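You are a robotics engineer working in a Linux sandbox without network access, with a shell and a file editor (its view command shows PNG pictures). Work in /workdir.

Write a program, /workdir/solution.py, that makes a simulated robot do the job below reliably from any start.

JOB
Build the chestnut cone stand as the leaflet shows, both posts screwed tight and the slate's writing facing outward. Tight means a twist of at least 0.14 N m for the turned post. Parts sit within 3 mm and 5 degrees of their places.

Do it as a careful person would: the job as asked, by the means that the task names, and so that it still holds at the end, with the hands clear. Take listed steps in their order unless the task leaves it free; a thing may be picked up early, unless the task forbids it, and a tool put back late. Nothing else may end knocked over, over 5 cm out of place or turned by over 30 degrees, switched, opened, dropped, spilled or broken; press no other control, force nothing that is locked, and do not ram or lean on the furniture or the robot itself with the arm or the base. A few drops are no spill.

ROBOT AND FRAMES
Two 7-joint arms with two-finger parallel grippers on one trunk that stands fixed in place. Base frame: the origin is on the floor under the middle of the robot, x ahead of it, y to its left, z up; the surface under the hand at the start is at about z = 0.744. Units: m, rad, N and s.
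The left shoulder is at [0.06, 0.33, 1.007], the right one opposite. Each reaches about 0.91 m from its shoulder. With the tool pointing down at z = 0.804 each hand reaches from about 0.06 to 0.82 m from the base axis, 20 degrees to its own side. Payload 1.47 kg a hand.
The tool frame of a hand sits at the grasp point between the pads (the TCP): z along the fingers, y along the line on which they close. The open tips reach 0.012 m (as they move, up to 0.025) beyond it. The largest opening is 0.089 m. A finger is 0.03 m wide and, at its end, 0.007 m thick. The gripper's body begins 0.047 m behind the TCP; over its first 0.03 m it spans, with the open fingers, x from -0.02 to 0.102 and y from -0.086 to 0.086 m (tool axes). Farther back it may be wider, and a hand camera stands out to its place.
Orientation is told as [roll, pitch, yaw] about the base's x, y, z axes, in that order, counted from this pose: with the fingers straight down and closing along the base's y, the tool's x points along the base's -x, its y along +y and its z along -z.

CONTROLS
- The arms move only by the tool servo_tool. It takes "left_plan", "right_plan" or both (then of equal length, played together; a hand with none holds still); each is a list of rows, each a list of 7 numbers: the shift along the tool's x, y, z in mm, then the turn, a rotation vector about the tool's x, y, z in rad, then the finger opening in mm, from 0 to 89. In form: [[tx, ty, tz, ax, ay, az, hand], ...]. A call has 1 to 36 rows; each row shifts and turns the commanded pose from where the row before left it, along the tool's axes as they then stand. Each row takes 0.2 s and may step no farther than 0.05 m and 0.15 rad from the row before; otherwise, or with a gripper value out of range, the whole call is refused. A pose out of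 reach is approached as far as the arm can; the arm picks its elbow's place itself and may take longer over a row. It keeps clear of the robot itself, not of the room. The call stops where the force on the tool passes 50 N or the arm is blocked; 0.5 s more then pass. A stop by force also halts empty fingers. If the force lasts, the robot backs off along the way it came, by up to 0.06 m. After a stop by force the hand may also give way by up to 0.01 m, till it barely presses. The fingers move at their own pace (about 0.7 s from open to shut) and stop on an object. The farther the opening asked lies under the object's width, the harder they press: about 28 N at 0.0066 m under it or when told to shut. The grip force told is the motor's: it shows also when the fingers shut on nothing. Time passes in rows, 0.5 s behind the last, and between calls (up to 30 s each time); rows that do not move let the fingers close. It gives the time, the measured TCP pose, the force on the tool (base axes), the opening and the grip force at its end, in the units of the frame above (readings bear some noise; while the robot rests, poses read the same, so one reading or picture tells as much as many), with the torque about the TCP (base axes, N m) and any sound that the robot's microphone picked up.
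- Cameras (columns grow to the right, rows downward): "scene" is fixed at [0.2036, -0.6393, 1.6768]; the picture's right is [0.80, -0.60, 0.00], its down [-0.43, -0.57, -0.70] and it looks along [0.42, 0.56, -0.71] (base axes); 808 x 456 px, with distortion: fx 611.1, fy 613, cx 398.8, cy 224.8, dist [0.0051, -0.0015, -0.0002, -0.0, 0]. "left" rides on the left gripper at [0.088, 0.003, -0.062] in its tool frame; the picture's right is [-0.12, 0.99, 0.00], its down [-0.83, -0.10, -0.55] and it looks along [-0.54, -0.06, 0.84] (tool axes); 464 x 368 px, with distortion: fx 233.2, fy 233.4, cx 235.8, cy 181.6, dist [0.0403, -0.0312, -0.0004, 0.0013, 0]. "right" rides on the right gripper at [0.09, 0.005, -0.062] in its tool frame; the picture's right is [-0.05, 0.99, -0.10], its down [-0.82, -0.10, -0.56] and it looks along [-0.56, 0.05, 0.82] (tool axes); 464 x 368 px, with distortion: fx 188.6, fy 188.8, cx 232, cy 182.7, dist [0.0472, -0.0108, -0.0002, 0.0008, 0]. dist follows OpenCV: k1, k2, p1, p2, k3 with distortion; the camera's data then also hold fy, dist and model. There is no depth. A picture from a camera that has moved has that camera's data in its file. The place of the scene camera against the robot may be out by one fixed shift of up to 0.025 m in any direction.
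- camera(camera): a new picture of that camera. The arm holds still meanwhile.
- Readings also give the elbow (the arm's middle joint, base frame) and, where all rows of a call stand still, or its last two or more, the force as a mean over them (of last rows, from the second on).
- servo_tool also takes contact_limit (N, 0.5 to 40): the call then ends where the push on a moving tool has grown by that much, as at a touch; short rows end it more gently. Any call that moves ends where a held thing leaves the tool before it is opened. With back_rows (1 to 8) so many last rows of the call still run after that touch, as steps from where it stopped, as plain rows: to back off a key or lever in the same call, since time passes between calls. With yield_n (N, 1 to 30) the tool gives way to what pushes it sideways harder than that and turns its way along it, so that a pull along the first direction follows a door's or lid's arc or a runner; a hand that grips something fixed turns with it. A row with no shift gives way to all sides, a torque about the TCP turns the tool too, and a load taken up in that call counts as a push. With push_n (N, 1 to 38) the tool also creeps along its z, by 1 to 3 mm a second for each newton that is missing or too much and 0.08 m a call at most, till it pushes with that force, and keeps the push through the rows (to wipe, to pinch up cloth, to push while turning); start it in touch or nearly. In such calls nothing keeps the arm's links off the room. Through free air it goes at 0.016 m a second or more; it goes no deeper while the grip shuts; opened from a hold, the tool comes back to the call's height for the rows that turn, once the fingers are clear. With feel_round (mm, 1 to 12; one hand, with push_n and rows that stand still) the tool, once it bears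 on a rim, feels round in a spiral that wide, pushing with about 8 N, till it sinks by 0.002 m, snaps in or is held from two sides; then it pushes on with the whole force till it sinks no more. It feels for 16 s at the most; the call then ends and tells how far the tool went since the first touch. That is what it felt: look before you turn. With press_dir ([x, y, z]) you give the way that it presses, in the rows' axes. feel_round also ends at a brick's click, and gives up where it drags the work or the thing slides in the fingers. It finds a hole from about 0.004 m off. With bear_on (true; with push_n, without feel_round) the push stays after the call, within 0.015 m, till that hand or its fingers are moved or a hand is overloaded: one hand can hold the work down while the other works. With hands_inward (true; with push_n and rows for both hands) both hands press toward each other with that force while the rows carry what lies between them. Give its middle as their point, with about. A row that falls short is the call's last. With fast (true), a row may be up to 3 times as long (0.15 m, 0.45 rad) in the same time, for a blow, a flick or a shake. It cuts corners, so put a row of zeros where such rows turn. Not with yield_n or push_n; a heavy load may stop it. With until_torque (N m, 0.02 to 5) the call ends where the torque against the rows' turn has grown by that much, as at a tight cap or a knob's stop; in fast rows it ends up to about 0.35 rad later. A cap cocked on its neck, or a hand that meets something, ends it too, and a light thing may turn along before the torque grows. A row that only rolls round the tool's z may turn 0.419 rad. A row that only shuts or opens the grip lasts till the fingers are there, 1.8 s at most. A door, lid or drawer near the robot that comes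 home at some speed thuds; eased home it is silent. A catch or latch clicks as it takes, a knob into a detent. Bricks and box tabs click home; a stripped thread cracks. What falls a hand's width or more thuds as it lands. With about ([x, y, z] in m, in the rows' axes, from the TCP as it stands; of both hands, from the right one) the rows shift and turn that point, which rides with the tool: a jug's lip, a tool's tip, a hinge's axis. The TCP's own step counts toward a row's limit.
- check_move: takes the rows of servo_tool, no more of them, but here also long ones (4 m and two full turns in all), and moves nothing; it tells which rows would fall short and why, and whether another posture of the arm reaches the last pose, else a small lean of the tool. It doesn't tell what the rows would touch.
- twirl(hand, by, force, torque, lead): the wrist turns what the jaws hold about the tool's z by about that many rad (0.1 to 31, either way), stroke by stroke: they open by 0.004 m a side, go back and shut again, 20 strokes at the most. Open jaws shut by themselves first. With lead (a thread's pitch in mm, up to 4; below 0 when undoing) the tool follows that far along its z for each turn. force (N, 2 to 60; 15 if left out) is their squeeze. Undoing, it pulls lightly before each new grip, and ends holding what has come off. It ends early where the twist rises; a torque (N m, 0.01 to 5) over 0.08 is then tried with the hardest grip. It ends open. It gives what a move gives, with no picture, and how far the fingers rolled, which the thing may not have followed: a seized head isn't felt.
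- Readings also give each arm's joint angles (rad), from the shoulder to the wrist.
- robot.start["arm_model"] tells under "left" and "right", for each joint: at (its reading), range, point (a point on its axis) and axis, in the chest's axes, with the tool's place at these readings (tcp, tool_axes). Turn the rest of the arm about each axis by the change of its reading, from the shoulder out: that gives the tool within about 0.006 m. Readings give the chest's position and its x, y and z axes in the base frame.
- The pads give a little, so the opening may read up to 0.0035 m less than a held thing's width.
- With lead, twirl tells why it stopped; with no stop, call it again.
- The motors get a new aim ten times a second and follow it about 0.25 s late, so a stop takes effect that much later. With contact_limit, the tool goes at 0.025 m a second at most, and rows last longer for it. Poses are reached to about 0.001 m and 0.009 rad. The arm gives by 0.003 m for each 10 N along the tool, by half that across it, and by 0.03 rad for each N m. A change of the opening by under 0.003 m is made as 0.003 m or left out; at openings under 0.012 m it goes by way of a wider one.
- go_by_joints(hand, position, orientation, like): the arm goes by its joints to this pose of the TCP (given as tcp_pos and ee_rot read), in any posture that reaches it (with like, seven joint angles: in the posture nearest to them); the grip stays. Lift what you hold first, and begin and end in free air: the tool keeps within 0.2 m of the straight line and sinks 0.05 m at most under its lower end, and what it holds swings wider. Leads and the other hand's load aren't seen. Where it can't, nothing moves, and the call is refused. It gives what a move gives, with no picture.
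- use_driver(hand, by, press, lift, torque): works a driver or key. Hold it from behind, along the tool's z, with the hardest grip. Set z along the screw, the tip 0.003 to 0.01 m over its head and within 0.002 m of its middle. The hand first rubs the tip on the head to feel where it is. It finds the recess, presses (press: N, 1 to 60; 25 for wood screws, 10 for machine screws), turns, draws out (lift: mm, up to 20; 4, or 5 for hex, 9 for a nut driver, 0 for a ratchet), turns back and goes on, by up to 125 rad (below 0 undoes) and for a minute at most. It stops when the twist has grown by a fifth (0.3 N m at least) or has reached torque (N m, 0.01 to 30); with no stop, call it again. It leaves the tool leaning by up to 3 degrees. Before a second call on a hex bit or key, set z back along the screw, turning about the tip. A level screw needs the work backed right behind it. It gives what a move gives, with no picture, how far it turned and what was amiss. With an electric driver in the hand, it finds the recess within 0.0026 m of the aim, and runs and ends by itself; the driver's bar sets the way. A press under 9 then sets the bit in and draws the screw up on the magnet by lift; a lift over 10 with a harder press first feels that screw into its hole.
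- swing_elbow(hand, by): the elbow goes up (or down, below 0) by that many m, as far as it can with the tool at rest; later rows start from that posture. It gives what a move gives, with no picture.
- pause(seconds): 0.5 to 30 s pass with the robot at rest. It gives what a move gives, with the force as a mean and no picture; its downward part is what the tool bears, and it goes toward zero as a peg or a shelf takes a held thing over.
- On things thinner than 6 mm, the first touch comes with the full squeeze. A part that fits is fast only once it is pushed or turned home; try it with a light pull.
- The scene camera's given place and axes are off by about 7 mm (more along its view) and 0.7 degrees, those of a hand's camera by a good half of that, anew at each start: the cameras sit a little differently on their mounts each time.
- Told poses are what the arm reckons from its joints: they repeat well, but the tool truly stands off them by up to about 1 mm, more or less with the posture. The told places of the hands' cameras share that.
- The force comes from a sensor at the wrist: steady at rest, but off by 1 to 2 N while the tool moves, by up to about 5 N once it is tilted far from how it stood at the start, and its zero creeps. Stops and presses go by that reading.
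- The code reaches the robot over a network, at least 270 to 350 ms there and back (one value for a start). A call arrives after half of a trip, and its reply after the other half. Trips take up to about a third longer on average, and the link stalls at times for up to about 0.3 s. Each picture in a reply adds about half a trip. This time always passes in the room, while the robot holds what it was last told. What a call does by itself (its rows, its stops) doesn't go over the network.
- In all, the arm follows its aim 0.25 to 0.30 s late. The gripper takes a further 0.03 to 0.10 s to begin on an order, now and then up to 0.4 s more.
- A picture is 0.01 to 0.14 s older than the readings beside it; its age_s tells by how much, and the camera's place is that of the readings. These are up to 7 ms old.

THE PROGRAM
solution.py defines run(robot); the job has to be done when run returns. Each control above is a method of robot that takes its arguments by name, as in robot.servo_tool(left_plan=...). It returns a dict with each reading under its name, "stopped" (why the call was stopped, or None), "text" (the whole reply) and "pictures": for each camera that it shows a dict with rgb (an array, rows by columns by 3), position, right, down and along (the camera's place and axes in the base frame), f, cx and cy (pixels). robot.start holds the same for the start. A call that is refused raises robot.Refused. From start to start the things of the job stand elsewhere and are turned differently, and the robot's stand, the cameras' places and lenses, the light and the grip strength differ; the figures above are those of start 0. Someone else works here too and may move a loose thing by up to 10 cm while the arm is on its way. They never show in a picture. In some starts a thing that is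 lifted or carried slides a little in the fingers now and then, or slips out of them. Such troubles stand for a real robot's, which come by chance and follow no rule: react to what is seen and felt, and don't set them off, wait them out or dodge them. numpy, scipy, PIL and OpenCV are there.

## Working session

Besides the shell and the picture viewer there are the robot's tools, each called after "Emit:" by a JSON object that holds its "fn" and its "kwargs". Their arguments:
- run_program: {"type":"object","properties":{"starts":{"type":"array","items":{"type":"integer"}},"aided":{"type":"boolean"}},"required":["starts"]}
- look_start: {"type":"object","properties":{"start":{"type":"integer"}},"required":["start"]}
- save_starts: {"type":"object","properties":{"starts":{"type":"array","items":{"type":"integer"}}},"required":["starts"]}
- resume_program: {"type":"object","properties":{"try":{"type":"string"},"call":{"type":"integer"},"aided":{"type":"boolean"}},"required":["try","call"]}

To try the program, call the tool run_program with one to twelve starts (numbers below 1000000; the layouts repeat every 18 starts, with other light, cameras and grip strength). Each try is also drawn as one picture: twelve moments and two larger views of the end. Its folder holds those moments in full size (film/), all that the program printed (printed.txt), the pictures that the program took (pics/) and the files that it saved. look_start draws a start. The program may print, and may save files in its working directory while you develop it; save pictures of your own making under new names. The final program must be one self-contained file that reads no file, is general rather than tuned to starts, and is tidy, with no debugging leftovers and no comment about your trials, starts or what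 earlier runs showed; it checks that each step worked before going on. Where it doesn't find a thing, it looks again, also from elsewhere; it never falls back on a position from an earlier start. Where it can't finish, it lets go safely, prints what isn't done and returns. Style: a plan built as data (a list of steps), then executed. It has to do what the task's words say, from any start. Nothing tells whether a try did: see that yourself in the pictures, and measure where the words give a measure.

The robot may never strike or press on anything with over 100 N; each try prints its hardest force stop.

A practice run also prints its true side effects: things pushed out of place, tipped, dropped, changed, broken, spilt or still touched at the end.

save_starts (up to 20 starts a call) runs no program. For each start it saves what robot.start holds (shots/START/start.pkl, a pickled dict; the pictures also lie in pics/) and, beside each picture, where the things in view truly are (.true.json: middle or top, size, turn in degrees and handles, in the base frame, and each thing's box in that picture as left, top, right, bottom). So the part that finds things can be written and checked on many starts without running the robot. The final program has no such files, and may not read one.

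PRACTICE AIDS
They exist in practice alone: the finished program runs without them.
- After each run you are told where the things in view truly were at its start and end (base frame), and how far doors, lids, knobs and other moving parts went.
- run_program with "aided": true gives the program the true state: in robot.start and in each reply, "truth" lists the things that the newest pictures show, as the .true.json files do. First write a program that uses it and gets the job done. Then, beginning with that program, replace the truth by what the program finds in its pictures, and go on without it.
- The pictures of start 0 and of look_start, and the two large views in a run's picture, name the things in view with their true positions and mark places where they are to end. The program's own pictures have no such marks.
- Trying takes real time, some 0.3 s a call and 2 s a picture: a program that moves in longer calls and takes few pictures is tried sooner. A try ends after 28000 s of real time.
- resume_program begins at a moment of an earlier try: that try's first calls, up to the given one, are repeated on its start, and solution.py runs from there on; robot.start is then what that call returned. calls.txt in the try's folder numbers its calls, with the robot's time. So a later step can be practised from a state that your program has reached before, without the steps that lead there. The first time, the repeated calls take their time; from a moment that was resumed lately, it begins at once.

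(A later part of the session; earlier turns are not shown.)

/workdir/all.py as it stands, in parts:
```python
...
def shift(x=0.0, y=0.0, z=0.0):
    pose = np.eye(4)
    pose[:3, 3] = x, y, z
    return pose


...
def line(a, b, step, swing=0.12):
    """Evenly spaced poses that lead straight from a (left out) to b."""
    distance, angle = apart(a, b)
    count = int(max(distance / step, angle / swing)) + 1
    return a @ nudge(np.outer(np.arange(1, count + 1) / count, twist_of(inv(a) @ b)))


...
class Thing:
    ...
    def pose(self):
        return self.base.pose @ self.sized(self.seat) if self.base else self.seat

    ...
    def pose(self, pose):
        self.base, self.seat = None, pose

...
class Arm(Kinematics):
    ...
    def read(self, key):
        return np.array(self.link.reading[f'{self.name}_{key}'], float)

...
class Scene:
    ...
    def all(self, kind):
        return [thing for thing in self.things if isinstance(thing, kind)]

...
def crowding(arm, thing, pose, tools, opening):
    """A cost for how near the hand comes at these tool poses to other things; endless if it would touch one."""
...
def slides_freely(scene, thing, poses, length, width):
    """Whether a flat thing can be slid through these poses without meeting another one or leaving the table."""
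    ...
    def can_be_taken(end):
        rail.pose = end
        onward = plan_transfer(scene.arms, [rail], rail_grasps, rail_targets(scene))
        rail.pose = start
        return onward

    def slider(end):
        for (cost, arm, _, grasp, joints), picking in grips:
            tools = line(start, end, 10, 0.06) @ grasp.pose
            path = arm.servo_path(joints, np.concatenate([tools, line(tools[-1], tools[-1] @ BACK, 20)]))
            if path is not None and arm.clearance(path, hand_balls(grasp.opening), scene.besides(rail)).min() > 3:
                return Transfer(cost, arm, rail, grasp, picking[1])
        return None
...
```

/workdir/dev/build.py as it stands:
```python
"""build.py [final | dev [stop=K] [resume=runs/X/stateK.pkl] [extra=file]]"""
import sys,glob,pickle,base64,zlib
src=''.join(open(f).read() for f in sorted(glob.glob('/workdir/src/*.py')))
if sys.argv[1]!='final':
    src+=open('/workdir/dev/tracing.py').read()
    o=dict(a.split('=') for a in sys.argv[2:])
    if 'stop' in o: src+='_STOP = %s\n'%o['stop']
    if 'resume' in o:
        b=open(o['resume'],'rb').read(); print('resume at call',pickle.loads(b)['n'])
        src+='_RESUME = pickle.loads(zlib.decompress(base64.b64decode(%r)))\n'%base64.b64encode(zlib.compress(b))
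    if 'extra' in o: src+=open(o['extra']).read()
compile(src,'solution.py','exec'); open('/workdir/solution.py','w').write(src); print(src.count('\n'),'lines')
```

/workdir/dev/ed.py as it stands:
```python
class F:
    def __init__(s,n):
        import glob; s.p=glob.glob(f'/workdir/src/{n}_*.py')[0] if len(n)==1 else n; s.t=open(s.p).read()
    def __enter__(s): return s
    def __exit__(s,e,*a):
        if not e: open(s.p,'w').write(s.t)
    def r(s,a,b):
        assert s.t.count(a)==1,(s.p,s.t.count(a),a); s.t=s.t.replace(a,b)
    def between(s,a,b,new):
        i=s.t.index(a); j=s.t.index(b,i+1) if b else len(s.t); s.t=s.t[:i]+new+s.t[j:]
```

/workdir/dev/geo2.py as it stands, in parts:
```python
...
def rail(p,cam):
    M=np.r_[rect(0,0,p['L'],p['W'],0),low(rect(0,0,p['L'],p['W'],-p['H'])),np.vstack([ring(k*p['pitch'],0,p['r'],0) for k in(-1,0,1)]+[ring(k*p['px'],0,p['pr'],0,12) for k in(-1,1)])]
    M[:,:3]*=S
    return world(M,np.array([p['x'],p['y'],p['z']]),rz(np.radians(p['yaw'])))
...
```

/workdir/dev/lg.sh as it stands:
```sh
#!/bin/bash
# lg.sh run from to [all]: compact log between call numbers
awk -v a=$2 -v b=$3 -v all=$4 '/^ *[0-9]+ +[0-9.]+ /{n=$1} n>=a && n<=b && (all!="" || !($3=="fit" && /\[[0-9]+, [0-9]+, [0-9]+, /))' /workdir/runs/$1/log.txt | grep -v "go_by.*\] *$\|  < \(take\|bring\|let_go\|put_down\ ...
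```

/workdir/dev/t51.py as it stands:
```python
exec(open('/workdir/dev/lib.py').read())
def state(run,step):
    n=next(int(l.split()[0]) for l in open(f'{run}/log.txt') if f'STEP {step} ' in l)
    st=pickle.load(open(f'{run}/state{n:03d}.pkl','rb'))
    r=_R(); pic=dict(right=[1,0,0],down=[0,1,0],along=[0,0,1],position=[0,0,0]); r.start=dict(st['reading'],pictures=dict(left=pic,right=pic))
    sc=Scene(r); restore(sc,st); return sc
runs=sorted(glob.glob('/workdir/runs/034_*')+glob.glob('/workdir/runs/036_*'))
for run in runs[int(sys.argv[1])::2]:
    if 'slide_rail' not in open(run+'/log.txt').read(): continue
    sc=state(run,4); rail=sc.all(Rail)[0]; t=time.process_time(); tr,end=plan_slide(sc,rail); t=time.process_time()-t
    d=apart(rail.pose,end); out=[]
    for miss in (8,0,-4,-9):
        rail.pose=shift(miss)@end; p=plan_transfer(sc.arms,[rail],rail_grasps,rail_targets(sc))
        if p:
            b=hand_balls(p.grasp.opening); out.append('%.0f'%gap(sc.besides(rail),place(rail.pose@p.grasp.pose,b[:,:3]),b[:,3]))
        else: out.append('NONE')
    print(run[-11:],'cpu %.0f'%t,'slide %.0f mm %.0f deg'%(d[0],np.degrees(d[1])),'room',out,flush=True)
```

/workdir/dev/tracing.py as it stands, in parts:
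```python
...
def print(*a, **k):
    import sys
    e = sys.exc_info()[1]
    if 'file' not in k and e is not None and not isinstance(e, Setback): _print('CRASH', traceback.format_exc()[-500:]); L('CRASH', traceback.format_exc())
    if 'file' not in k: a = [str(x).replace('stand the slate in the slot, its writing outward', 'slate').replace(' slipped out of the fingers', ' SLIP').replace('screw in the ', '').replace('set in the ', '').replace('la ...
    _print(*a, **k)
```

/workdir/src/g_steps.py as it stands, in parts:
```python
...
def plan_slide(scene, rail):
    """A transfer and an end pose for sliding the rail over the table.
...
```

```bash
cd /workdir/dev && cat > /tmp/e.py <<'EOF'
from ed import F
with F('g') as f:
    f.r("""        rail.pose = start
        return onward
""","""        rail.pose = start
        return onward and crowding(onward.arm, rail, end, end[None] @ onward.grasp.pose, onward.grasp.opening) < 1
""")
    f.r("for miss in (8, -9)","for miss in (8, -2, -8)")
EOF
PYTHONPATH=. python3 /tmp/e.py; cd ..; awk 'length>120' src/*.py; export OMP_NUM_THREADS=1; (timeout 550 python3 dev/t51.py 0 > /tmp/a.txt 2>&1 &  timeout 550 python3 dev/t51.py 1 > /tmp/b.txt 2>&1; wait); sort /tmp/a.txt /tmp/b.txt | cut -c1-120
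```

```text
034_start50 cpu 29 slide 117 mm 45 deg room ['7', '6', '14', '12']
034_start51 cpu 6 slide 168 mm 36 deg room ['38', '33', '30', '27']
034_start52 cpu 43 slide 175 mm 9 deg room ['35', '42', '45', '48']
034_start53 cpu 1 slide 108 mm 0 deg room ['75', '70', '67', '64']
034_start54 cpu 0 slide 130 mm 27 deg room ['38', '33', '30', '26']
034_start56 cpu 0 slide 152 mm 18 deg room ['50', '51', '52', '52']
034_start57 cpu 0 slide 75 mm 0 deg room ['62', '55', '51', '47']
034_start58 cpu 0 slide 79 mm 0 deg room ['104', '100', '96', '92']
034_start61 cpu 2 slide 65 mm 9 deg room ['37', '28', '23', '18']
036_start63 cpu 1 slide 116 mm 27 deg room ['10', '10', '11', '12']
036_start64 cpu 1 slide 144 mm 9 deg room ['17', '16', '17', '18']
036_start65 cpu 1 slide 81 mm 0 deg room ['7', '7', '8', '6']
036_start66 cpu 1 slide 67 mm 9 deg room ['7', '11', '8', '4']
036_start67 cpu 4 slide 110 mm 27 deg room ['36', '31', '20', '17']
036_start68 cpu 34 slide 103 mm 36 deg room ['8', '15', '14', '12']
036_start69 cpu 1 slide 168 mm 36 deg room ['32', '27', '25', '21']
036_start70 cpu 54 slide 146 mm 0 deg room ['32', '42', '44', '47']
036_start71 cpu 0 slide 108 mm 0 deg room ['77', '72', '69', '66']
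036_start72 cpu 0 slide 130 mm 27 deg room ['38', '33', '30', '26']
```

```bash
cd /workdir && sed -i 's/for miss in (8, -2, -8)/for miss in (8, -8)/' src/g_steps.py && cat > dev/t52.py <<'EOF'
exec(open('/workdir/dev/t51.py').read().split('runs=sorted')[0])
_pt=plan_transfer; log=[]
def plan_transfer(arms,things,*a):
    t=time.process_time(); r=_pt(arms,things,*a); log.append((things[0].pose[:2,3].round().tolist(),round(np.degrees(np.arctan2(*things[0].pose[1::-1,0]))),bool(r),round(time.process_time()-t,2))); return r
for run in sys.argv[1:]:
    log=[]; sc=state('/workdir/runs/'+run,4); rail=sc.all(Rail)[0]; t=time.process_time(); tr,end=plan_slide(sc,rail); print(run,time.process_time()-t,len(log),sum(l[3] for l in log),sum(l[2] for l in log)); print(sorted(log,key=lambda l:-l[3])[:12])
EOF
export OMP_NUM_THREADS=1; python3 dev/t52.py 036_start70 & python3 dev/t52.py 036_start68; wait
```

```text
036_start68 11.258764263 38 9.46 25
[([768.0, -24.0], -102, True, 1.04), ([767.0, -24.0], -102, True, 1.03), ([768.0, -49.0], -111, True, 0.67), ([752.0, -24.0], -93, True, 0.62), ([767.0, -49.0], -111, True, 0.62), ([768.0, -24.0], -93, True, 0.6), ([752.0, -49.0], -93, True, 0.47), ([783.0, -24.0], -102, True, 0.45), ([768.0, -49.0], -93, True, 0.33), ([767.0, -49.0], -93, True, 0.32), ([767.0, -49.0], -102, True, 0.29), ([768.0, -49.0], -102, True, 0.28)]
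036_start70 36.111582123000005 265 33.64 255
[([768.0, -77.0], -103, True, 0.91), ([738.0, -152.0], -112, True, 0.71), ([769.0, -102.0], -112, True, 0.69), ([753.0, -127.0], -112, True, 0.6), ([754.0, -127.0], -112, True, 0.59), ([784.0, -52.0], -103, True, 0.59), ([723.0, -177.0], -121, True, 0.58), ([814.0, -127.0], -103, True, 0.57), ([724.0, -177.0], -121, True, 0.56), ([754.0, -127.0], -121, True, 0.55), ([768.0, -102.0], -121, True, 0.54), ([723.0, -152.0], -139, True, 0.48)]
```

```bash
cd /workdir/dev && cat > /tmp/e.py <<'EOF'
from ed import F
with F('g') as f:
    f.r("""            if slides_freely(scene, rail, line(start, end, 10, 0.06), 330, 58):
                if all(can_be_taken(shift(miss) @ end) for miss in (8, -8) * final) and (transfer := slider(end)):
""","""            if slides_freely(scene, rail, line(start, end, 10, 0.06), 330, 58) and (transfer := slider(end)):
                if not final or all(can_be_taken(shift(miss) @ end) for miss in (-8, 8, -2)):
""")
EOF
PYTHONPATH=. python3 /tmp/e.py; cd ..; awk 'length>120' src/*.py; export OMP_NUM_THREADS=1; (timeout 550 python3 dev/t51.py 0 > /tmp/a.txt 2>&1 &  timeout 550 python3 dev/t51.py 1 > /tmp/b.txt 2>&1; wait); sort /tmp/a.txt /tmp/b.txt | cut -c1-120; python3 dev/build.py dev
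```

```text
034_start50 cpu 7 slide 117 mm 45 deg room ['7', '6', '14', '12']
034_start51 cpu 2 slide 168 mm 36 deg room ['38', '33', '30', '27']
034_start52 cpu 3 slide 175 mm 9 deg room ['35', '42', '45', '48']
034_start53 cpu 0 slide 108 mm 0 deg room ['75', '70', '67', '64']
034_start54 cpu 0 slide 130 mm 27 deg room ['38', '33', '30', '26']
034_start56 cpu 1 slide 152 mm 18 deg room ['50', '51', '52', '52']
034_start57 cpu 0 slide 75 mm 0 deg room ['62', '55', '51', '47']
034_start58 cpu 1 slide 79 mm 0 deg room ['104', '100', '96', '92']
034_start61 cpu 1 slide 65 mm 9 deg room ['37', '28', '23', '18']
036_start63 cpu 1 slide 116 mm 27 deg room ['10', '10', '11', '12']
036_start64 cpu 1 slide 144 mm 9 deg room ['17', '16', '17', '18']
036_start65 cpu 1 slide 81 mm 0 deg room ['7', '7', '8', '6']
036_start66 cpu 1 slide 67 mm 9 deg room ['7', '11', '8', '4']
036_start67 cpu 4 slide 110 mm 27 deg room ['36', '31', '20', '17']
036_start68 cpu 7 slide 103 mm 36 deg room ['8', '15', '14', '12']
036_start69 cpu 1 slide 168 mm 36 deg room ['32', '27', '25', '21']
036_start70 cpu 2 slide 146 mm 0 deg room ['32', '42', '44', '47']
036_start71 cpu 0 slide 108 mm 0 deg room ['77', '72', '69', '66']
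036_start72 cpu 0 slide 130 mm 27 deg room ['38', '33', '30', '26']
2425 lines
```

Emit:
{"fn": "run_program", "kwargs": {"starts": [74,75,76,77,78,79,80,81,82,83,84,86]}}

```text
start 74: the program ran to its end; ended at 1115 s after 397 calls; force stops 0; side effects: none; picture: runs/038_start74/film.png
truly, at the start (base frame, m): marble foot middle [0.594, 0.085, 0.75], turned -10.0 degrees; holed rail middle [0.88, -0.106, 0.739], turned 78.0 degrees; paper cone middle [0.724, 0.271, 0.749], turned 83.0 degrees; paper cone middle [0.71, 0.371, 0.749], turned 73.0 degrees; paper cone middle [0.686, 0.433, 0.749], turned 87.0 degrees; price slate middle [0.747, -0.347, 0.771], turned 114.0 degrees; turned post middle [0.502, -0.284, 0.746], turned -5.0 degrees; turned post middle [0.717, -0.093, 0.746], turned -44.0 degrees
truly, at the end (base frame, m): marble foot middle [0.555, 0.093, 0.75], turned -9.0 degrees; holed rail middle [0.558, 0.109, 0.855], turned 171.0 degrees; paper cone middle [0.642, 0.095, 0.835], turned -9.0 degrees; paper cone middle [0.558, 0.109, 0.835], turned -9.0 degrees; paper cone middle [0.475, 0.123, 0.835], turned -10.0 degrees; price slate middle [0.549, 0.051, 0.78], turned -9.0 degrees; turned post middle [0.408, 0.133, 0.813], turned 33.0 degrees; turned post middle [0.708, 0.083, 0.813], turned 93.0 degrees
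second cone: the left hand did not get through: stopped in row 1 (left hand): the held thing left the tool; the commanded pose is now the measured one
The stand is built.

start 75: the program ran to its end; ended at 1163 s after 409 calls; force stops 0; side effects: none; picture: runs/038_start75/film.png
truly, at the start (base frame, m): marble foot middle [0.546, -0.049, 0.75], turned -138.0 degrees; holed rail middle [0.797, -0.119, 0.741], turned 87.0 degrees; paper cone middle [0.684, 0.2, 0.749], turned 108.0 degrees; paper cone middle [0.701, -0.367, 0.749], turned 153.0 degrees; paper cone middle [0.697, 0.3, 0.749], turned -82.0 degrees; price slate middle [0.713, 0.396, 0.769], turned -175.0 degrees; turned post middle [0.546, -0.5, 0.747], turned 97.0 degrees; turned post middle [0.559, -0.292, 0.747], turned 133.0 degrees; slate holder middle [0.713, 0.396, 0.743], turned 5.0 degrees
truly, at the end (base frame, m): marble foot middle [0.599, -0.071, 0.75], turned -113.0 degrees; holed rail middle [0.613, -0.076, 0.843], turned 67.0 degrees; paper cone middle [0.582, -0.145, 0.826], turned 97.0 degrees; paper cone middle [0.642, -0.007, 0.826], turned -158.0 degrees; paper cone middle [0.613, -0.076, 0.826], turned 97.0 degrees; price slate middle [0.565, -0.056, 0.777], turned -113.0 degrees; turned post middle [0.56, -0.201, 0.807], turned 0.0 degrees
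first post: the post does not go down into its place
first post: the post is not where it was
The stand is built.

start 76: the program ran to its end; ended at 970 s after 352 calls; force stops 0; side effects: none; picture: runs/038_start76/film.png
truly, at the start (base frame, m): marble foot middle [0.594, 0.032, 0.747], turned 163.0 degrees; holed rail middle [0.824, -0.154, 0.737], turned 71.0 degrees; paper cone middle [0.686, -0.468, 0.746], turned -17.0 degrees; paper cone middle [0.715, 0.228, 0.746], turned 87.0 degrees; paper cone middle [0.715, 0.293, 0.746], turned 93.0 degrees; price slate middle [0.716, 0.142, 0.766], turned 166.0 degrees; turned post middle [0.615, -0.178, 0.743], turned 131.0 degrees; turned post middle [0.702, -0.118, 0.743], turned 9.0 degrees
truly, at the end (base frame, m): marble foot middle [0.537, 0.048, 0.747], turned 163.0 degrees; holed rail middle [0.533, 0.035, 0.842], turned 163.0 degrees; paper cone middle [0.606, 0.012, 0.824], turned -167.0 degrees; paper cone middle [0.461, 0.057, 0.824], turned -17.0 degrees; paper cone middle [0.533, 0.035, 0.824], turned -17.0 degrees; price slate middle [0.548, 0.085, 0.774], turned 163.0 degrees; turned post middle [0.401, 0.075, 0.804], turned -162.0 degrees; turned post middle [0.665, -0.005, 0.804], turned 19.0 degrees
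The stand is built.

start 77: the program ran to its end; ended at 1073 s after 377 calls; force stops 0; side effects: none; picture: runs/038_start77/film.png
truly, at the start (base frame, m): marble foot middle [0.617, 0.105, 0.76], turned -63.0 degrees; holed rail middle [0.836, 0.041, 0.751], turned 83.0 degrees; paper cone middle [0.679, 0.32, 0.76], turned 78.0 degrees; paper cone middle [0.686, 0.521, 0.76], turned 83.0 degrees; paper cone middle [0.765, -0.289, 0.76], turned 11.0 degrees; price slate middle [0.69, 0.39, 0.779], turned -176.0 degrees; turned post middle [0.597, -0.248, 0.757], turned -87.0 degrees; turned post middle [0.864, -0.181, 0.757], turned 51.0 degrees
truly, at the end (base frame, m): marble foot middle [0.601, 0.097, 0.76], turned -63.0 degrees; holed rail middle [0.614, 0.104, 0.856], turned 117.0 degrees; paper cone middle [0.648, 0.035, 0.838], turned -19.0 degrees; paper cone middle [0.613, 0.103, 0.838], turned -18.0 degrees; paper cone middle [0.579, 0.172, 0.837], turned 87.0 degrees; price slate middle [0.568, 0.08, 0.788], turned -63.0 degrees; turned post middle [0.552, 0.227, 0.818], turned -7.0 degrees; turned post middle [0.676, -0.02, 0.818], turned -162.0 degrees
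third cone: the cone SLIP
The stand is built.

start 78: the program ran to its end; ended at 923 s after 306 calls; force stops 0; side effects: none; picture: runs/038_start78/film.png
truly, at the start (base frame, m): marble foot middle [0.595, -0.037, 0.76], turned 52.0 degrees; holed rail middle [0.751, -0.117, 0.75], turned 76.0 degrees; paper cone middle [0.729, 0.195, 0.759], turned 94.0 degrees; paper cone middle [0.699, 0.279, 0.759], turned 88.0 degrees; paper cone middle [0.721, 0.373, 0.759], turned 95.0 degrees; price slate middle [0.809, -0.38, 0.78], turned 113.0 degrees; turned post middle [0.683, -0.367, 0.756], turned 179.0 degrees; turned post middle [0.546, -0.356, 0.756], turned -64.0 degrees
truly, at the end (base frame, m): marble foot middle [0.595, -0.037, 0.76], turned 52.0 degrees; holed rail middle [0.583, -0.028, 0.859], turned 52.0 degrees; paper cone middle [0.534, -0.089, 0.84], turned 82.0 degrees; paper cone middle [0.632, 0.034, 0.84], turned 7.0 degrees; paper cone middle [0.582, -0.028, 0.84], turned 97.0 degrees; price slate middle [0.626, -0.061, 0.788], turned 52.0 degrees; turned post middle [0.672, 0.086, 0.82], turned 82.0 degrees; turned post middle [0.494, -0.142, 0.82], turned -66.0 degrees
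The stand is built.

start 79: the program ran to its end; ended at 1003 s after 368 calls; force stops 0; side effects: none; picture: runs/038_start79/film.png
truly, at the start (base frame, m): marble foot middle [0.685, -0.004, 0.76], turned -78.0 degrees; holed rail middle [0.856, 0.087, 0.75], turned -91.0 degrees; paper cone middle [0.676, 0.288, 0.76], turned 101.0 degrees; paper cone middle [0.67, 0.38, 0.76], turned 95.0 degrees; paper cone middle [0.672, 0.493, 0.76], turned 82.0 degrees; price slate middle [0.856, -0.177, 0.78], turned 96.0 degrees; turned post middle [0.612, -0.222, 0.757], turned -170.0 degrees; turned post middle [0.566, -0.349, 0.757], turned -71.0 degrees
truly, at the end (base frame, m): marble foot middle [0.685, -0.005, 0.76], turned -78.0 degrees; holed rail middle [0.699, -0.002, 0.86], turned -78.0 degrees; paper cone middle [0.7, -0.003, 0.841], turned 132.0 degrees; paper cone middle [0.682, 0.075, 0.841], turned 103.0 degrees; paper cone middle [0.715, -0.081, 0.841], turned -137.0 degrees; price slate middle [0.646, -0.014, 0.789], turned -78.0 degrees; turned post middle [0.73, -0.143, 0.821], turned 179.0 degrees; turned post middle [0.669, 0.139, 0.821], turned 57.0 degrees
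second cone: the cone is not where it was
The stand is built.

start 80: the program ran to its end; ended at 908 s after 334 calls; force stops 0; side effects: none; picture: runs/038_start80/film.png
truly, at the start (base frame, m): marble foot middle [0.496, -0.111, 0.755], turned -170.0 degrees; holed rail middle [0.731, -0.021, 0.745], turned 90.0 degrees; paper cone middle [0.708, 0.38, 0.754], turned -87.0 degrees; paper cone middle [0.688, 0.302, 0.754], turned 72.0 degrees; paper cone middle [0.654, -0.32, 0.754], turned 5.0 degrees; price slate middle [0.712, 0.223, 0.775], turned -25.0 degrees; turned post middle [0.483, -0.441, 0.751], turned 82.0 degrees; turned post middle [0.484, -0.316, 0.751], turned -179.0 degrees
truly, at the end (base frame, m): marble foot middle [0.496, -0.111, 0.755], turned -171.0 degrees; holed rail middle [0.498, -0.126, 0.855], turned -171.0 degrees; paper cone middle [0.499, -0.125, 0.835], turned 10.0 degrees; paper cone middle [0.42, -0.138, 0.835], turned 25.0 degrees; paper cone middle [0.578, -0.114, 0.835], turned 24.0 degrees; price slate middle [0.49, -0.072, 0.784], turned -170.0 degrees; turned post middle [0.356, -0.15, 0.815], turned 171.0 degrees; turned post middle [0.641, -0.102, 0.815], turned -98.0 degrees
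rail: the fingers did not close on the rail
The stand is built.

start 81: the program ran to its end; ended at 1115 s after 385 calls; force stops 0; side effects: none; picture: runs/038_start81/film.png
truly, at the start (base frame, m): marble foot middle [0.534, -0.006, 0.763], turned 168.0 degrees; holed rail middle [0.834, -0.059, 0.752], turned -73.0 degrees; paper cone middle [0.663, 0.242, 0.762], turned 81.0 degrees; paper cone middle [0.81, -0.351, 0.762], turned 155.0 degrees; paper cone middle [0.682, 0.402, 0.762], turned 99.0 degrees; price slate middle [0.688, 0.328, 0.783], turned -7.0 degrees; turned post middle [0.691, -0.392, 0.759], turned -166.0 degrees; turned post middle [0.657, -0.259, 0.759], turned -73.0 degrees
truly, at the end (base frame, m): marble foot middle [0.533, -0.005, 0.763], turned 168.0 degrees; holed rail middle [0.531, -0.02, 0.865], turned -12.0 degrees; paper cone middle [0.61, -0.038, 0.845], turned -27.0 degrees; paper cone middle [0.451, -0.003, 0.845], turned 64.0 degrees; paper cone middle [0.532, -0.019, 0.845], turned -12.0 degrees; price slate middle [0.542, 0.035, 0.792], turned 168.0 degrees; turned post middle [0.675, -0.05, 0.824], turned 37.0 degrees; turned post middle [0.386, 0.011, 0.824], turned -106.0 degrees
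slate: the slate SLIP
The stand is built.

start 82: the program ran to its end; ended at 988 s after 322 calls; force stops 0; side effects: none; picture: runs/038_start82/film.png
truly, at the start (base frame, m): marble foot middle [0.573, -0.018, 0.754], turned -10.0 degrees; holed rail middle [0.865, -0.074, 0.743], turned -92.0 degrees; paper cone middle [0.725, 0.17, 0.753], turned 87.0 degrees; paper cone middle [0.715, 0.264, 0.753], turned 89.0 degrees; paper cone middle [0.717, 0.337, 0.753], turned 110.0 degrees; price slate middle [0.83, -0.44, 0.775], turned 101.0 degrees; turned post middle [0.555, -0.26, 0.75], turned -41.0 degrees; turned post middle [0.673, -0.251, 0.75], turned -179.0 degrees
truly, at the end (base frame, m): marble foot middle [0.525, -0.011, 0.754], turned -11.0 degrees; holed rail middle [0.528, 0.006, 0.862], turned -11.0 degrees; paper cone middle [0.445, 0.022, 0.841], turned -10.0 degrees; paper cone middle [0.613, -0.009, 0.841], turned -26.0 degrees; paper cone middle [0.528, 0.005, 0.841], turned -11.0 degrees; price slate middle [0.517, -0.053, 0.785], turned -11.0 degrees; turned post middle [0.374, 0.034, 0.819], turned 136.0 degrees; turned post middle [0.682, -0.024, 0.819], turned -20.0 degrees
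The stand is built.

start 83: the program ran to its end; ended at 1032 s after 361 calls; force stops 0; side effects: none; picture: runs/038_start83/film.png
truly, at the start (base frame, m): marble foot middle [0.704, -0.045, 0.75], turned -93.0 degrees; holed rail middle [0.818, -0.08, 0.74], turned -95.0 degrees; paper cone middle [0.705, 0.219, 0.75], turned 78.0 degrees; paper cone middle [0.711, 0.307, 0.75], turned 87.0 degrees; paper cone middle [0.713, -0.395, 0.75], turned -172.0 degrees; price slate middle [0.734, 0.379, 0.771], turned 3.0 degrees; turned post middle [0.523, -0.128, 0.747], turned 133.0 degrees; turned post middle [0.608, 0.046, 0.747], turned 79.0 degrees; slate holder middle [0.734, 0.379, 0.742], turned -177.0 degrees
truly, at the end (base frame, m): marble foot middle [0.698, -0.017, 0.75], turned -94.0 degrees; holed rail middle [0.713, -0.018, 0.855], turned -94.0 degrees; paper cone middle [0.707, -0.101, 0.835], turned 132.0 degrees; paper cone middle [0.718, 0.065, 0.835], turned 26.0 degrees; paper cone middle [0.713, -0.02, 0.835], turned 71.0 degrees; price slate middle [0.657, -0.014, 0.781], turned -94.0 degrees; turned post middle [0.704, -0.169, 0.814], turned -81.0 degrees; turned post middle [0.724, 0.133, 0.814], turned 9.0 degrees
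The stand is built.

start 84: the program ran to its end; ended at 1002 s after 368 calls; force stops 0; side effects: none; picture: runs/038_start84/film.png
truly, at the start (base frame, m): marble foot middle [0.566, -0.109, 0.758], turned 149.0 degrees; holed rail middle [0.819, -0.147, 0.747], turned 84.0 degrees; paper cone middle [0.669, 0.082, 0.757], turned 90.0 degrees; paper cone middle [0.69, 0.198, 0.757], turned 101.0 degrees; paper cone middle [0.691, 0.288, 0.757], turned 105.0 degrees; price slate middle [0.698, -0.511, 0.779], turned 104.0 degrees; turned post middle [0.584, -0.389, 0.754], turned -4.0 degrees; turned post middle [0.464, -0.521, 0.754], turned 28.0 degrees
truly, at the end (base frame, m): marble foot middle [0.566, -0.109, 0.758], turned 149.0 degrees; holed rail middle [0.559, -0.123, 0.863], turned 149.0 degrees; paper cone middle [0.485, -0.081, 0.843], turned -31.0 degrees; paper cone middle [0.558, -0.121, 0.843], turned 59.0 degrees; paper cone middle [0.631, -0.164, 0.843], turned -16.0 degrees; price slate middle [0.587, -0.073, 0.788], turned 149.0 degrees; turned post middle [0.689, -0.2, 0.822], turned -78.0 degrees; turned post middle [0.427, -0.044, 0.822], turned -50.0 degrees
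second cone: the cone SLIP
second cone: the cone is not where it was
The stand is built.

start 86: the program ran to its end; ended at 1167 s after 451 calls; force stops 0; side effects: none; picture: runs/038_start86/film.png
truly, at the start (base frame, m): marble foot middle [0.585, -0.015, 0.758], turned -20.0 degrees; holed rail middle [0.864, -0.049, 0.748], turned -93.0 degrees; paper cone middle [0.67, 0.229, 0.757], turned 89.0 degrees; paper cone middle [0.657, 0.321, 0.757], turned 84.0 degrees; paper cone middle [0.636, 0.43, 0.757], turned 110.0 degrees; price slate middle [0.772, -0.327, 0.78], turned 97.0 degrees; turned post middle [0.659, -0.278, 0.755], turned 107.0 degrees; turned post middle [0.521, -0.319, 0.755], turned 66.0 degrees
truly, at the end (base frame, m): marble foot middle [0.538, 0.001, 0.758], turned -21.0 degrees; holed rail middle [0.544, 0.015, 0.865], turned -21.0 degrees; paper cone middle [0.465, 0.044, 0.844], turned 39.0 degrees; paper cone middle [0.543, 0.015, 0.844], turned -21.0 degrees; paper cone middle [0.624, -0.016, 0.844], turned -21.0 degrees; price slate middle [0.524, -0.039, 0.789], turned -21.0 degrees; turned post middle [0.688, -0.039, 0.823], turned -116.0 degrees; turned post middle [0.4, 0.07, 0.823], turned -90.0 degrees
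first post: the post SLIP
first post: the post SLIP
rail: the rail SLIP
first cone: the cone is not where it was
third cone: the cone SLIP
The stand is built.
```

```bash
cd /workdir && grep "STEP\|SETBACK" runs/038_start75/log.txt | cut -c1-130 | head -8; bash dev/lg.sh 038_start75 66 150 | grep -v "^ [a-z ]*@" | head -90
```

```text
   0    0.0 STEP 0 find the parts
  40   81.1 STEP 2 screw in the first post
 106  295.6 STEP 2 screw in the first post
 154  383.7  ! SETBACK in take the post is not where it was
 154  383.7 STEP 2 screw in the first post
 177  537.5 STEP 3 screw in the second post
 224  757.6 STEP 4 lay the rail on the posts
 262  829.4 STEP 5 set in the first cone
 67 r 1 -> [560. -199.7 875.4] w48.4 g0.1 F[0. 0.5 -0.2] 
 68 fit post@[559.2 -200. 782. ] rpy[0.2 0.1 90. ] [68] share 0.84/60 moved [-0.4 -0.3 0. ] 0.0° 
 69 r 2 -> [559.3 -200.7 855.7] w48.0 g0.1 F[0.1 0.4 -0.1] 
 70 r 14c5 -> [559.5 -200.3 801.1] w48.0 g0.1 F[0.1 0.6 -0.1] 
 70 short of [0.2 -0.3 0.5]
 71 r 1 -> [559.5 -200.3 801.2] w21.6 g24.0 F[0.2 0.5 -0.1] 
 72 r 8 -> [559.3 -200. 861.2] w21.6 g23.9 F[0.1 0.5 -0.8] 
 73 r 10 -> [454.9 -151.3 868.7] w21.6 g24.1 F[0. 0.4 -0.8] 
 77 fit post@[455.3 -150.9 850.3] rpy[0. 0.1 72.5] [76, 77] share 0.74/59 moved [0.2 0.2 0.8] 0.1° 
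 77 < check_hold hold [0.54 0.08 64.94 -3.14 -0. -0. ] 
 78 r 2 -> [455.1 -151.3 868.7] w21.6 g24.3 F[0.1 0.4 -0.8] 
 79 r 12c3.0 -> [455.1 -151.2 829.1] w21.6 g24.2 F[0.3 0.4 0.3] @12 TOUCH
 79 short of [0.3 -0.2 5.7]
 80 r 3{'push_n': 8.0, 'feel_round': 6.0} -> [450.6 -149.6 827.7] w21.6 g23.1 F[0.7 -0.1 9. ] 
 81 r 4 -> [447.3 -151.1 831.2] w21.6 g24.0 F[0. 0.7 -12.5] 
 83 fit post@[447.5 -150.6 814.8] rpy[0.5 0.6 71. ] [82, 83] share 0.84/59 moved [0.1 0.1 -0. ] 0.0° 
 83 < check_hold hold [0.65 0.11 62.99 -3.14 -0. -0. ] 
 83 fit foot@[540.2 -53.2 757.8] rpy[0. 0. -138.] [82, 83] share 0.64/149 moved [-5.5 -3.9 0. ] 0.2° 
 84 r 3 -> [450.2 -152.3 839.1] w21.6 g23.7 F[2. 2.8 -14.1] 
 85 r 6c3.0 -> [450. -154.9 833. ] w21.6 g23.5 F[-1.5 -2.3 -10.7] @3 TOUCH
 85 short of [1.1 -0.3 11.6]
 86 r 3{'push_n': 8.0, 'feel_round': 6.0} -> [442.2 -153.5 825.6] w21.2 g24.1 F[-1. 1. 9.2] 
 87 r 4 -> [436.9 -155.8 827.2] w21.2 g23.8 F[0.7 1.5 -12.2] 
 89 fit post@[437.3 -155. 812.9] rpy[0.2 -0.4 70.5] [88, 89] share 0.78/57 moved [0. -0. 0.1] 0.0° 
 89 < check_hold hold [0.63 0.1 60.9 -3.14 -0. -0. ] 
 89 fit foot@[531.7 -58.5 757.8] rpy[0. 0. -139.3] [88, 89] share 0.77/151 moved [-8.5 -5.4 0. ] 1.3° 
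 90 r 3 -> [438.8 -157.5 836.2] w21.2 g24.3 F[1.8 2.6 -13.6] 
 91 r 5c3.0 -> [437.9 -159.5 828.6] w21.2 g23.8 F[-1.1 -1.5 -10.9] @3 TOUCH
 91 short of [1.1 -0.5 9.3]
 92 r 3{'push_n': 8.0, 'feel_round': 6.0} -> [440. -161.9 822.9] w21.2 g23.8 F[-9.3 -4.6 8.7] 
 93 r 4 -> [440.4 -162. 829.4] w21.2 g23.3 F[1.1 1.7 -14.1] 
 95 fit post@[440.6 -161.5 817.2] rpy[0.4 0.6 72.8] [94, 95] share 0.84/48 moved [-0. -0.1 0.1] 0.1° 
 95 < check_hold hold [0.48 0.05 58.8 -3.14 -0. -0. ] 
 95 fit foot@[532.5 -66.1 757.8] rpy[0. 0. -137.4] [94, 95] share 0.53/153 moved [0.8 -7.5 0. ] 1.9° 
 96 r 4 -> [439.2 -158.5 836.5] w21.2 g23.9 F[-1.6 -2.3 -12.4] 
 97 r 7c3.0 -> [441.1 -158. 823.2] w21.2 g23.9 F[-3.1 -2.5 -4.4] @7 TOUCH
 97 short of [1.8 -1.2 6. ]
 98 r 3{'push_n': 8.0, 'feel_round': 6.0} -> [436.9 -157. 821.3] w20.8 g23.3 F[-7.8 2.5 9.5] 
 99 r 4 -> [435.9 -160.4 824.1] w20.8 g23.7 F[1.2 1.6 -12.9] 
 101 fit post@[436.2 -159.9 814.2] rpy[-0.1 -0.4 67.6] [100, 101] share 0.83/45 moved [-0.2 -0.1 0.3] 0.1° 
 101 < check_hold hold [0.26 -0.1 56.48 -3.14 -0. -0.01] 
 101 fit foot@[529.1 -64.2 757.8] rpy[0. 0. -139.2] [100, 101] share 0.82/152 moved [-2.6 -5.6 0. ] 0.1° 
 102 r 4 -> [436.3 -163.4 831.4] w20.8 g23.7 F[2.4 3.2 -13.7] 
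 103 r 6c3.0 -> [435.2 -165.3 823.9] w20.8 g24.2 F[-1.6 -1.9 -10.7] @3 TOUCH
 103 short of [-0.6 -1.7 10.5]
 104 r 3{'push_n': 8.0, 'feel_round': 6.0} -> [434.6 -165.7 819.1] w20.8 g24.0 F[-1.7 0.3 9.6] 
 105 r 4 -> [429.9 -167.2 821.9] w20.8 g23.6 F[-0.4 0.4 -12.6] 
 106 r 5 -> [437. -163.7 863.2] w20.8 g23.6 F[2. 2.5 -15.1] 
 106 STEP 2 screw in the first post
 106 > free_hands
 106 > put_back
 109 r 12 -> [559.9 -200.9 857. ] w20.8 g24.2 F[0.2 -1.8 -10.9] 
 114 fit post@[560.6 -202.1 845.8] rpy[-1. 9.5 90.1] [113, 114] share 0.91/42 moved [-0.1 -0.2 0.2] 0.3° 
 114 < check_hold hold [-9.67 -0.19 57.44 -3.13 -0. -0.28] 
 118 r 5 -> [560.3 -199.7 857.8] w21.2 g24.0 F[0.5 1.4 -13.6] 
 125 fit post@[560.3 -210.9 843.6] rpy[-0.8 0.1 90.3] [124, 125] share 0.94/29 moved [-0. 0.5 -0.6] 0.0° 
 125 < check_hold hold [-21.43 -0.21 58.04 -3.13 -0. -0.28] 
 126 r 4 -> [560.2 -190.9 858.7] w21.2 g23.9 F[0. -2.8 -11.7] 
 127 r 18c3.0 -> [560.3 -189.9 849.6] w21.2 g23.9 F[0.3 -0.4 -12.7] @4 TOUCH
 127 short of [0.8 -0.8 67.8]
 128 r 3 -> [559.5 -187.3 855.6] w21.2 g24.1 F[0.6 2.1 -13.5] 
 129 r 25c3.0 -> [559.6 -190.1 848.7] w21.2 g23.9 F[0. -2.2 -11.3] @5 TOUCH
 129 short of [0.1 -1. 66.9]
 130 r 3 -> [559.6 -187.4 855.6] w21.2 g23.5 F[0. -1.1 -12.8] 
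 131 r 25c3.0 -> [559.4 -188.3 851.6] w21.2 g23.5 F[0. -1.9 -11.6] @4 TOUCH
 131 short of [-0.1 0.8 69.8]
 131 > let_go
 132 r 1 -> [560.6 -186.2 852.8] w42.8 g0.1 F[0.2 0.7 -0.3] 
 133 r 6 -> [560.6 -195.7 907. ] w42.8 g0.0 F[0.4 0.6 -0.3] 
 133 < put_back 
 139 > Scene.relearn
 147 r 1 -> [424.9 -295.5 1061.8] w88.8 g0.0 F[0.2 0.4 -0.4] 
```

View /workdir/runs/038_start75/film.png

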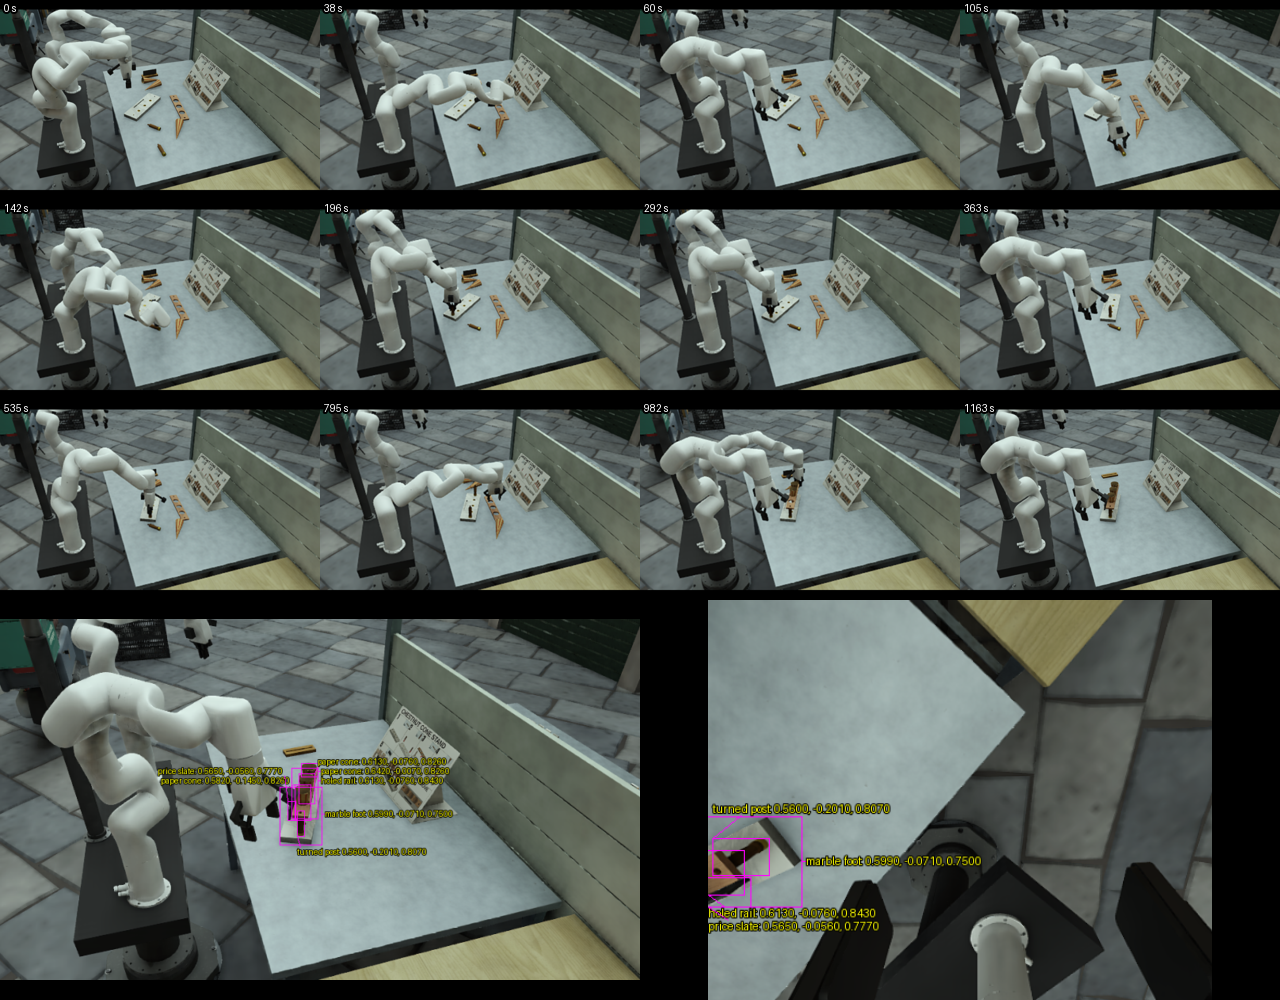

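```bash
cd /workdir && python3 - <<'EOF'
import glob,re
for d in sorted(glob.glob('runs/03[468]_*')):
    L=open(d+'/log.txt').read().split('\n'); out=[]
    sc=re.search(r'scale ([0-9.]+)','\n'.join(L)).group(1)
    for i,l in enumerate(L):
        if 'twirl' in l and 'twirl' not in L[i-1]:
            j=max(k for k in range(i) if 'short of' in L[k]); z0=float(re.search(r'-> \[(.*?)\]',L[j-1]).group(1).split()[2])
            k=i
            while 'twirl' in L[k+1]: k+=1
            z1=float(re.search(r'-> \[(.*?)\]',L[k]).group(1).split()[2])
            rolled=sum(float(x.split()[-1]) for x in L[i:k+1])
            fr=[re.search(r'-> \[(.*?)\]',x).group(1).split()[2] for x in L[j:i] if 'feel_round' in x]
            out.append('%s F%s sink %.1f roll %.0f %s'%(re.sub(' +',' ',L[j].split('short of')[1]),re.search(r'F\[(.*?)\]',L[j-1]).group(1).split()[2],z0-z1,rolled,'feel %.1f'%(z0-float(fr[0])) if fr else ''))
    print(d[5:],sc,' | '.join(out))
EOF
sed -n '/^ *80 .*feel_round/p' runs/038_start75/log.txt; grep -h "feel_round" runs/036_start64/log.txt | cut -c100-400
```

```text
034_start50 1.061  [-0.6 -0.1 3.3] F-2.2 sink 4.4 roll 25  |  [0.5 0.4 3.7] F-0.1 sink 3.3 roll 26 
034_start51 0.976  [ 0.3 -0.1 4.1] F0.5 sink 3.1 roll 25  |  [0.1 0.6 3.6] F-1.2 sink 3.9 roll 26 
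034_start52 1.030  [-0.1 -0.4 4.7] F0.5 sink 5.7 roll 30  |  [ 0.3 -0.5 5.3] F0.7 sink 4.4 roll 30 
034_start53 0.971  [ 0.2 -0.2 4.2] F0.6 sink 2.5 roll 22  |  [0.3 0.1 2.5] F-0.2 sink 3.1 roll 21 
034_start54 1.052  [0.2 0.3 4.8] F0.2 sink 3.5 roll 28  |  [ 0.2 -0.2 4.2] F0.2 sink 3.6 roll 27 
034_start55 0.927  [-0.8 0.3 4.6] F0.7 sink 4.1 roll 26  |  [ 1. -0.2 5. ] F0.2 sink 3.2 roll 26 
034_start56 1.047  [0.6 0.2 5.2] F0.4 sink 4.2 roll 28  |  [0.5 0. 4.4] F0.6 sink 5.3 roll 29 
034_start57 0.932  [ 0.5 -0.4 3.7] F0.2 sink 4.7 roll 30  |  [-0.4 -0. 4.8] F-3.5 sink 4.2 roll 31 
034_start58 0.947  [0.1 0.2 3.6] F0.4 sink 4.9 roll 20  |  [-0.3 -0.3 3.9] F1. sink 3.1 roll 21 
034_start59 0.954  [ 0.2 -0.6 3.9] F0.7 sink 1.7 roll 24 
034_start60 1.000  [-0.1 -0.1 4.3] F1. sink 4.7 roll 29  |  [-0.1 0. 4.4] F-0.1 sink 2.8 roll 29 
034_start61 0.995  [0.3 0.6 3.9] F0.1 sink 3.0 roll 23  |  [ 0.3 -0.2 3.9] F0.1 sink 4.8 roll 23 
036_start62 0.994  [0. 0.4 3.6] F1.3 sink 2.8 roll 21  |  [0.1 0.2 3.2] F1.4 sink 3.3 roll 21 
036_start63 1.019  [ 0.8 -0.5 4.7] F0.9 sink 3.3 roll 22  |  [ 0.6 -0. 3.2] F0.3 sink 3.1 roll 22 
036_start64 1.079  [ 0.5 -0.5 4.7] F0.4 sink 3.7 roll 27  |  [0. 0.2 4.6] F0.2 sink 3.7 roll 28 
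036_start65 1.043  [ 0.1 -1. 4.6] F0.2 sink 3.0 roll 23  |  [0.2 0.4 3. ] F0.7 sink 4.2 roll 23 
036_start66 1.049  [0. 0.7 3.7] F0.4 sink 3.9 roll 24  |  [ 0.1 -0. 4.2] F1.1 sink 5.4 roll 24 
036_start67 0.933  [ 0.2 -0.6 4.8] F0. sink 3.6 roll 30  |  [0. 0.6 4.9] F0.3 sink 3.8 roll 30 
036_start68 1.063  [-0.3 -0.3 0.3] F-0.6 sink 4.3 roll 25  |  [ 0.1 -0. 4.7] F0.2 sink 3.9 roll 26 
036_start69 0.974  [-0.4 0.1 4.3] F0.6 sink 1.7 roll 26  |  [-0.1 -0.4 4.6] F1.4 sink 2.2 roll 25 
036_start70 1.031  [-0.5 0.4 4.8] F1. sink 4.5 roll 30  |  [0.6 0. 4.6] F-0.2 sink 5.2 roll 30 
036_start71 0.970  [0.5 0.2 3.7] F0. sink 3.0 roll 21  |  [-0.4 -0.3 3.2] F0.3 sink 2.4 roll 21 
036_start72 1.051  [-0.9 -0.3 4.5] F2.3 sink 6.7 roll 27  |  [-0.2 0.8 3.7] F0.4 sink 3.0 roll 28 
036_start73 0.923  [-0.1 0.1 5.1] F0.8 sink 4.7 roll 26  |  [0. 0.3 4.8] F-0.3 sink 2.2 roll 25 
038_start74 1.049  [-0.5 0. 4.8] F0.4 sink 5.4 roll 28  |  [-0.6 0.3 4.5] F0.1 sink 4.5 roll 28 
038_start75 0.932  [ 0.5 -0. 0.5] F-0.2 sink 3.4 roll 30  |  [ 0.2 -0.2 4.6] F0.6 sink 5.0 roll 30 
038_start76 0.947  [-0.2 -0.3 3.9] F0.8 sink 4.2 roll 21  |  [ 0.1 -0. 3.2] F-3. sink 1.4 roll 22 
038_start77 0.955  [-0.5 0.8 3.7] F1. sink 5.4 roll 23  |  [0.1 0.2 3.9] F0. sink 3.7 roll 23 
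038_start78 0.999  [0. 0.6 5.4] F0.6 sink 5.6 roll 29  |  [0.2 0.1 5. ] F0.2 sink 2.0 roll 28 
038_start79 0.999  [0.1 0.7 2.5] F0.7 sink 5.9 roll 22  |  [-0. 0.5 3.8] F0.8 sink 3.6 roll 23 
038_start80 0.997  [ 0.2 -0.3 3. ] F0.7 sink 3.4 roll 21  |  [ 1.3 -0.2 3.8] F1. sink 2.8 roll 21 
038_start81 1.019  [0.2 0.2 4.7] F0.8 sink 2.9 roll 22  |  [0.2 0.1 3.5] F0.8 sink 3.3 roll 22 
038_start82 1.077  [-0.6 -0.2 4.6] F1.1 sink 6.6 roll 28  |  [ 0.1 -0.1 2.6] F0. sink 4.5 roll 27 
038_start83 1.042  [ 0.6 -0.5 5.1] F0.9 sink 1.5 roll 23  |  [-0.3 -0. 3.7] F0.1 sink 3.9 roll 23 
038_start84 1.049  [ 0.6 -0.1 4.8] F-0.2 sink 5.0 roll 25  |  [ 0.1 -0.1 4.1] F0.2 sink 4.4 roll 24 
038_start86 1.061  [-0.2 0. 4.6] F0.6 sink 4.2 roll 26  |  [0.7 0. 4.3] F0.5 sink 3.7 roll 26 
  80  196.1    servo r 3{'push_n': 8.0, 'feel_round': 6.0} -> [ 450.6 -149.6  827.7] w21.6 g23.1 F[ 0.7 -0.1  9. ] T[-0.11  0.15  0.  ] 
```

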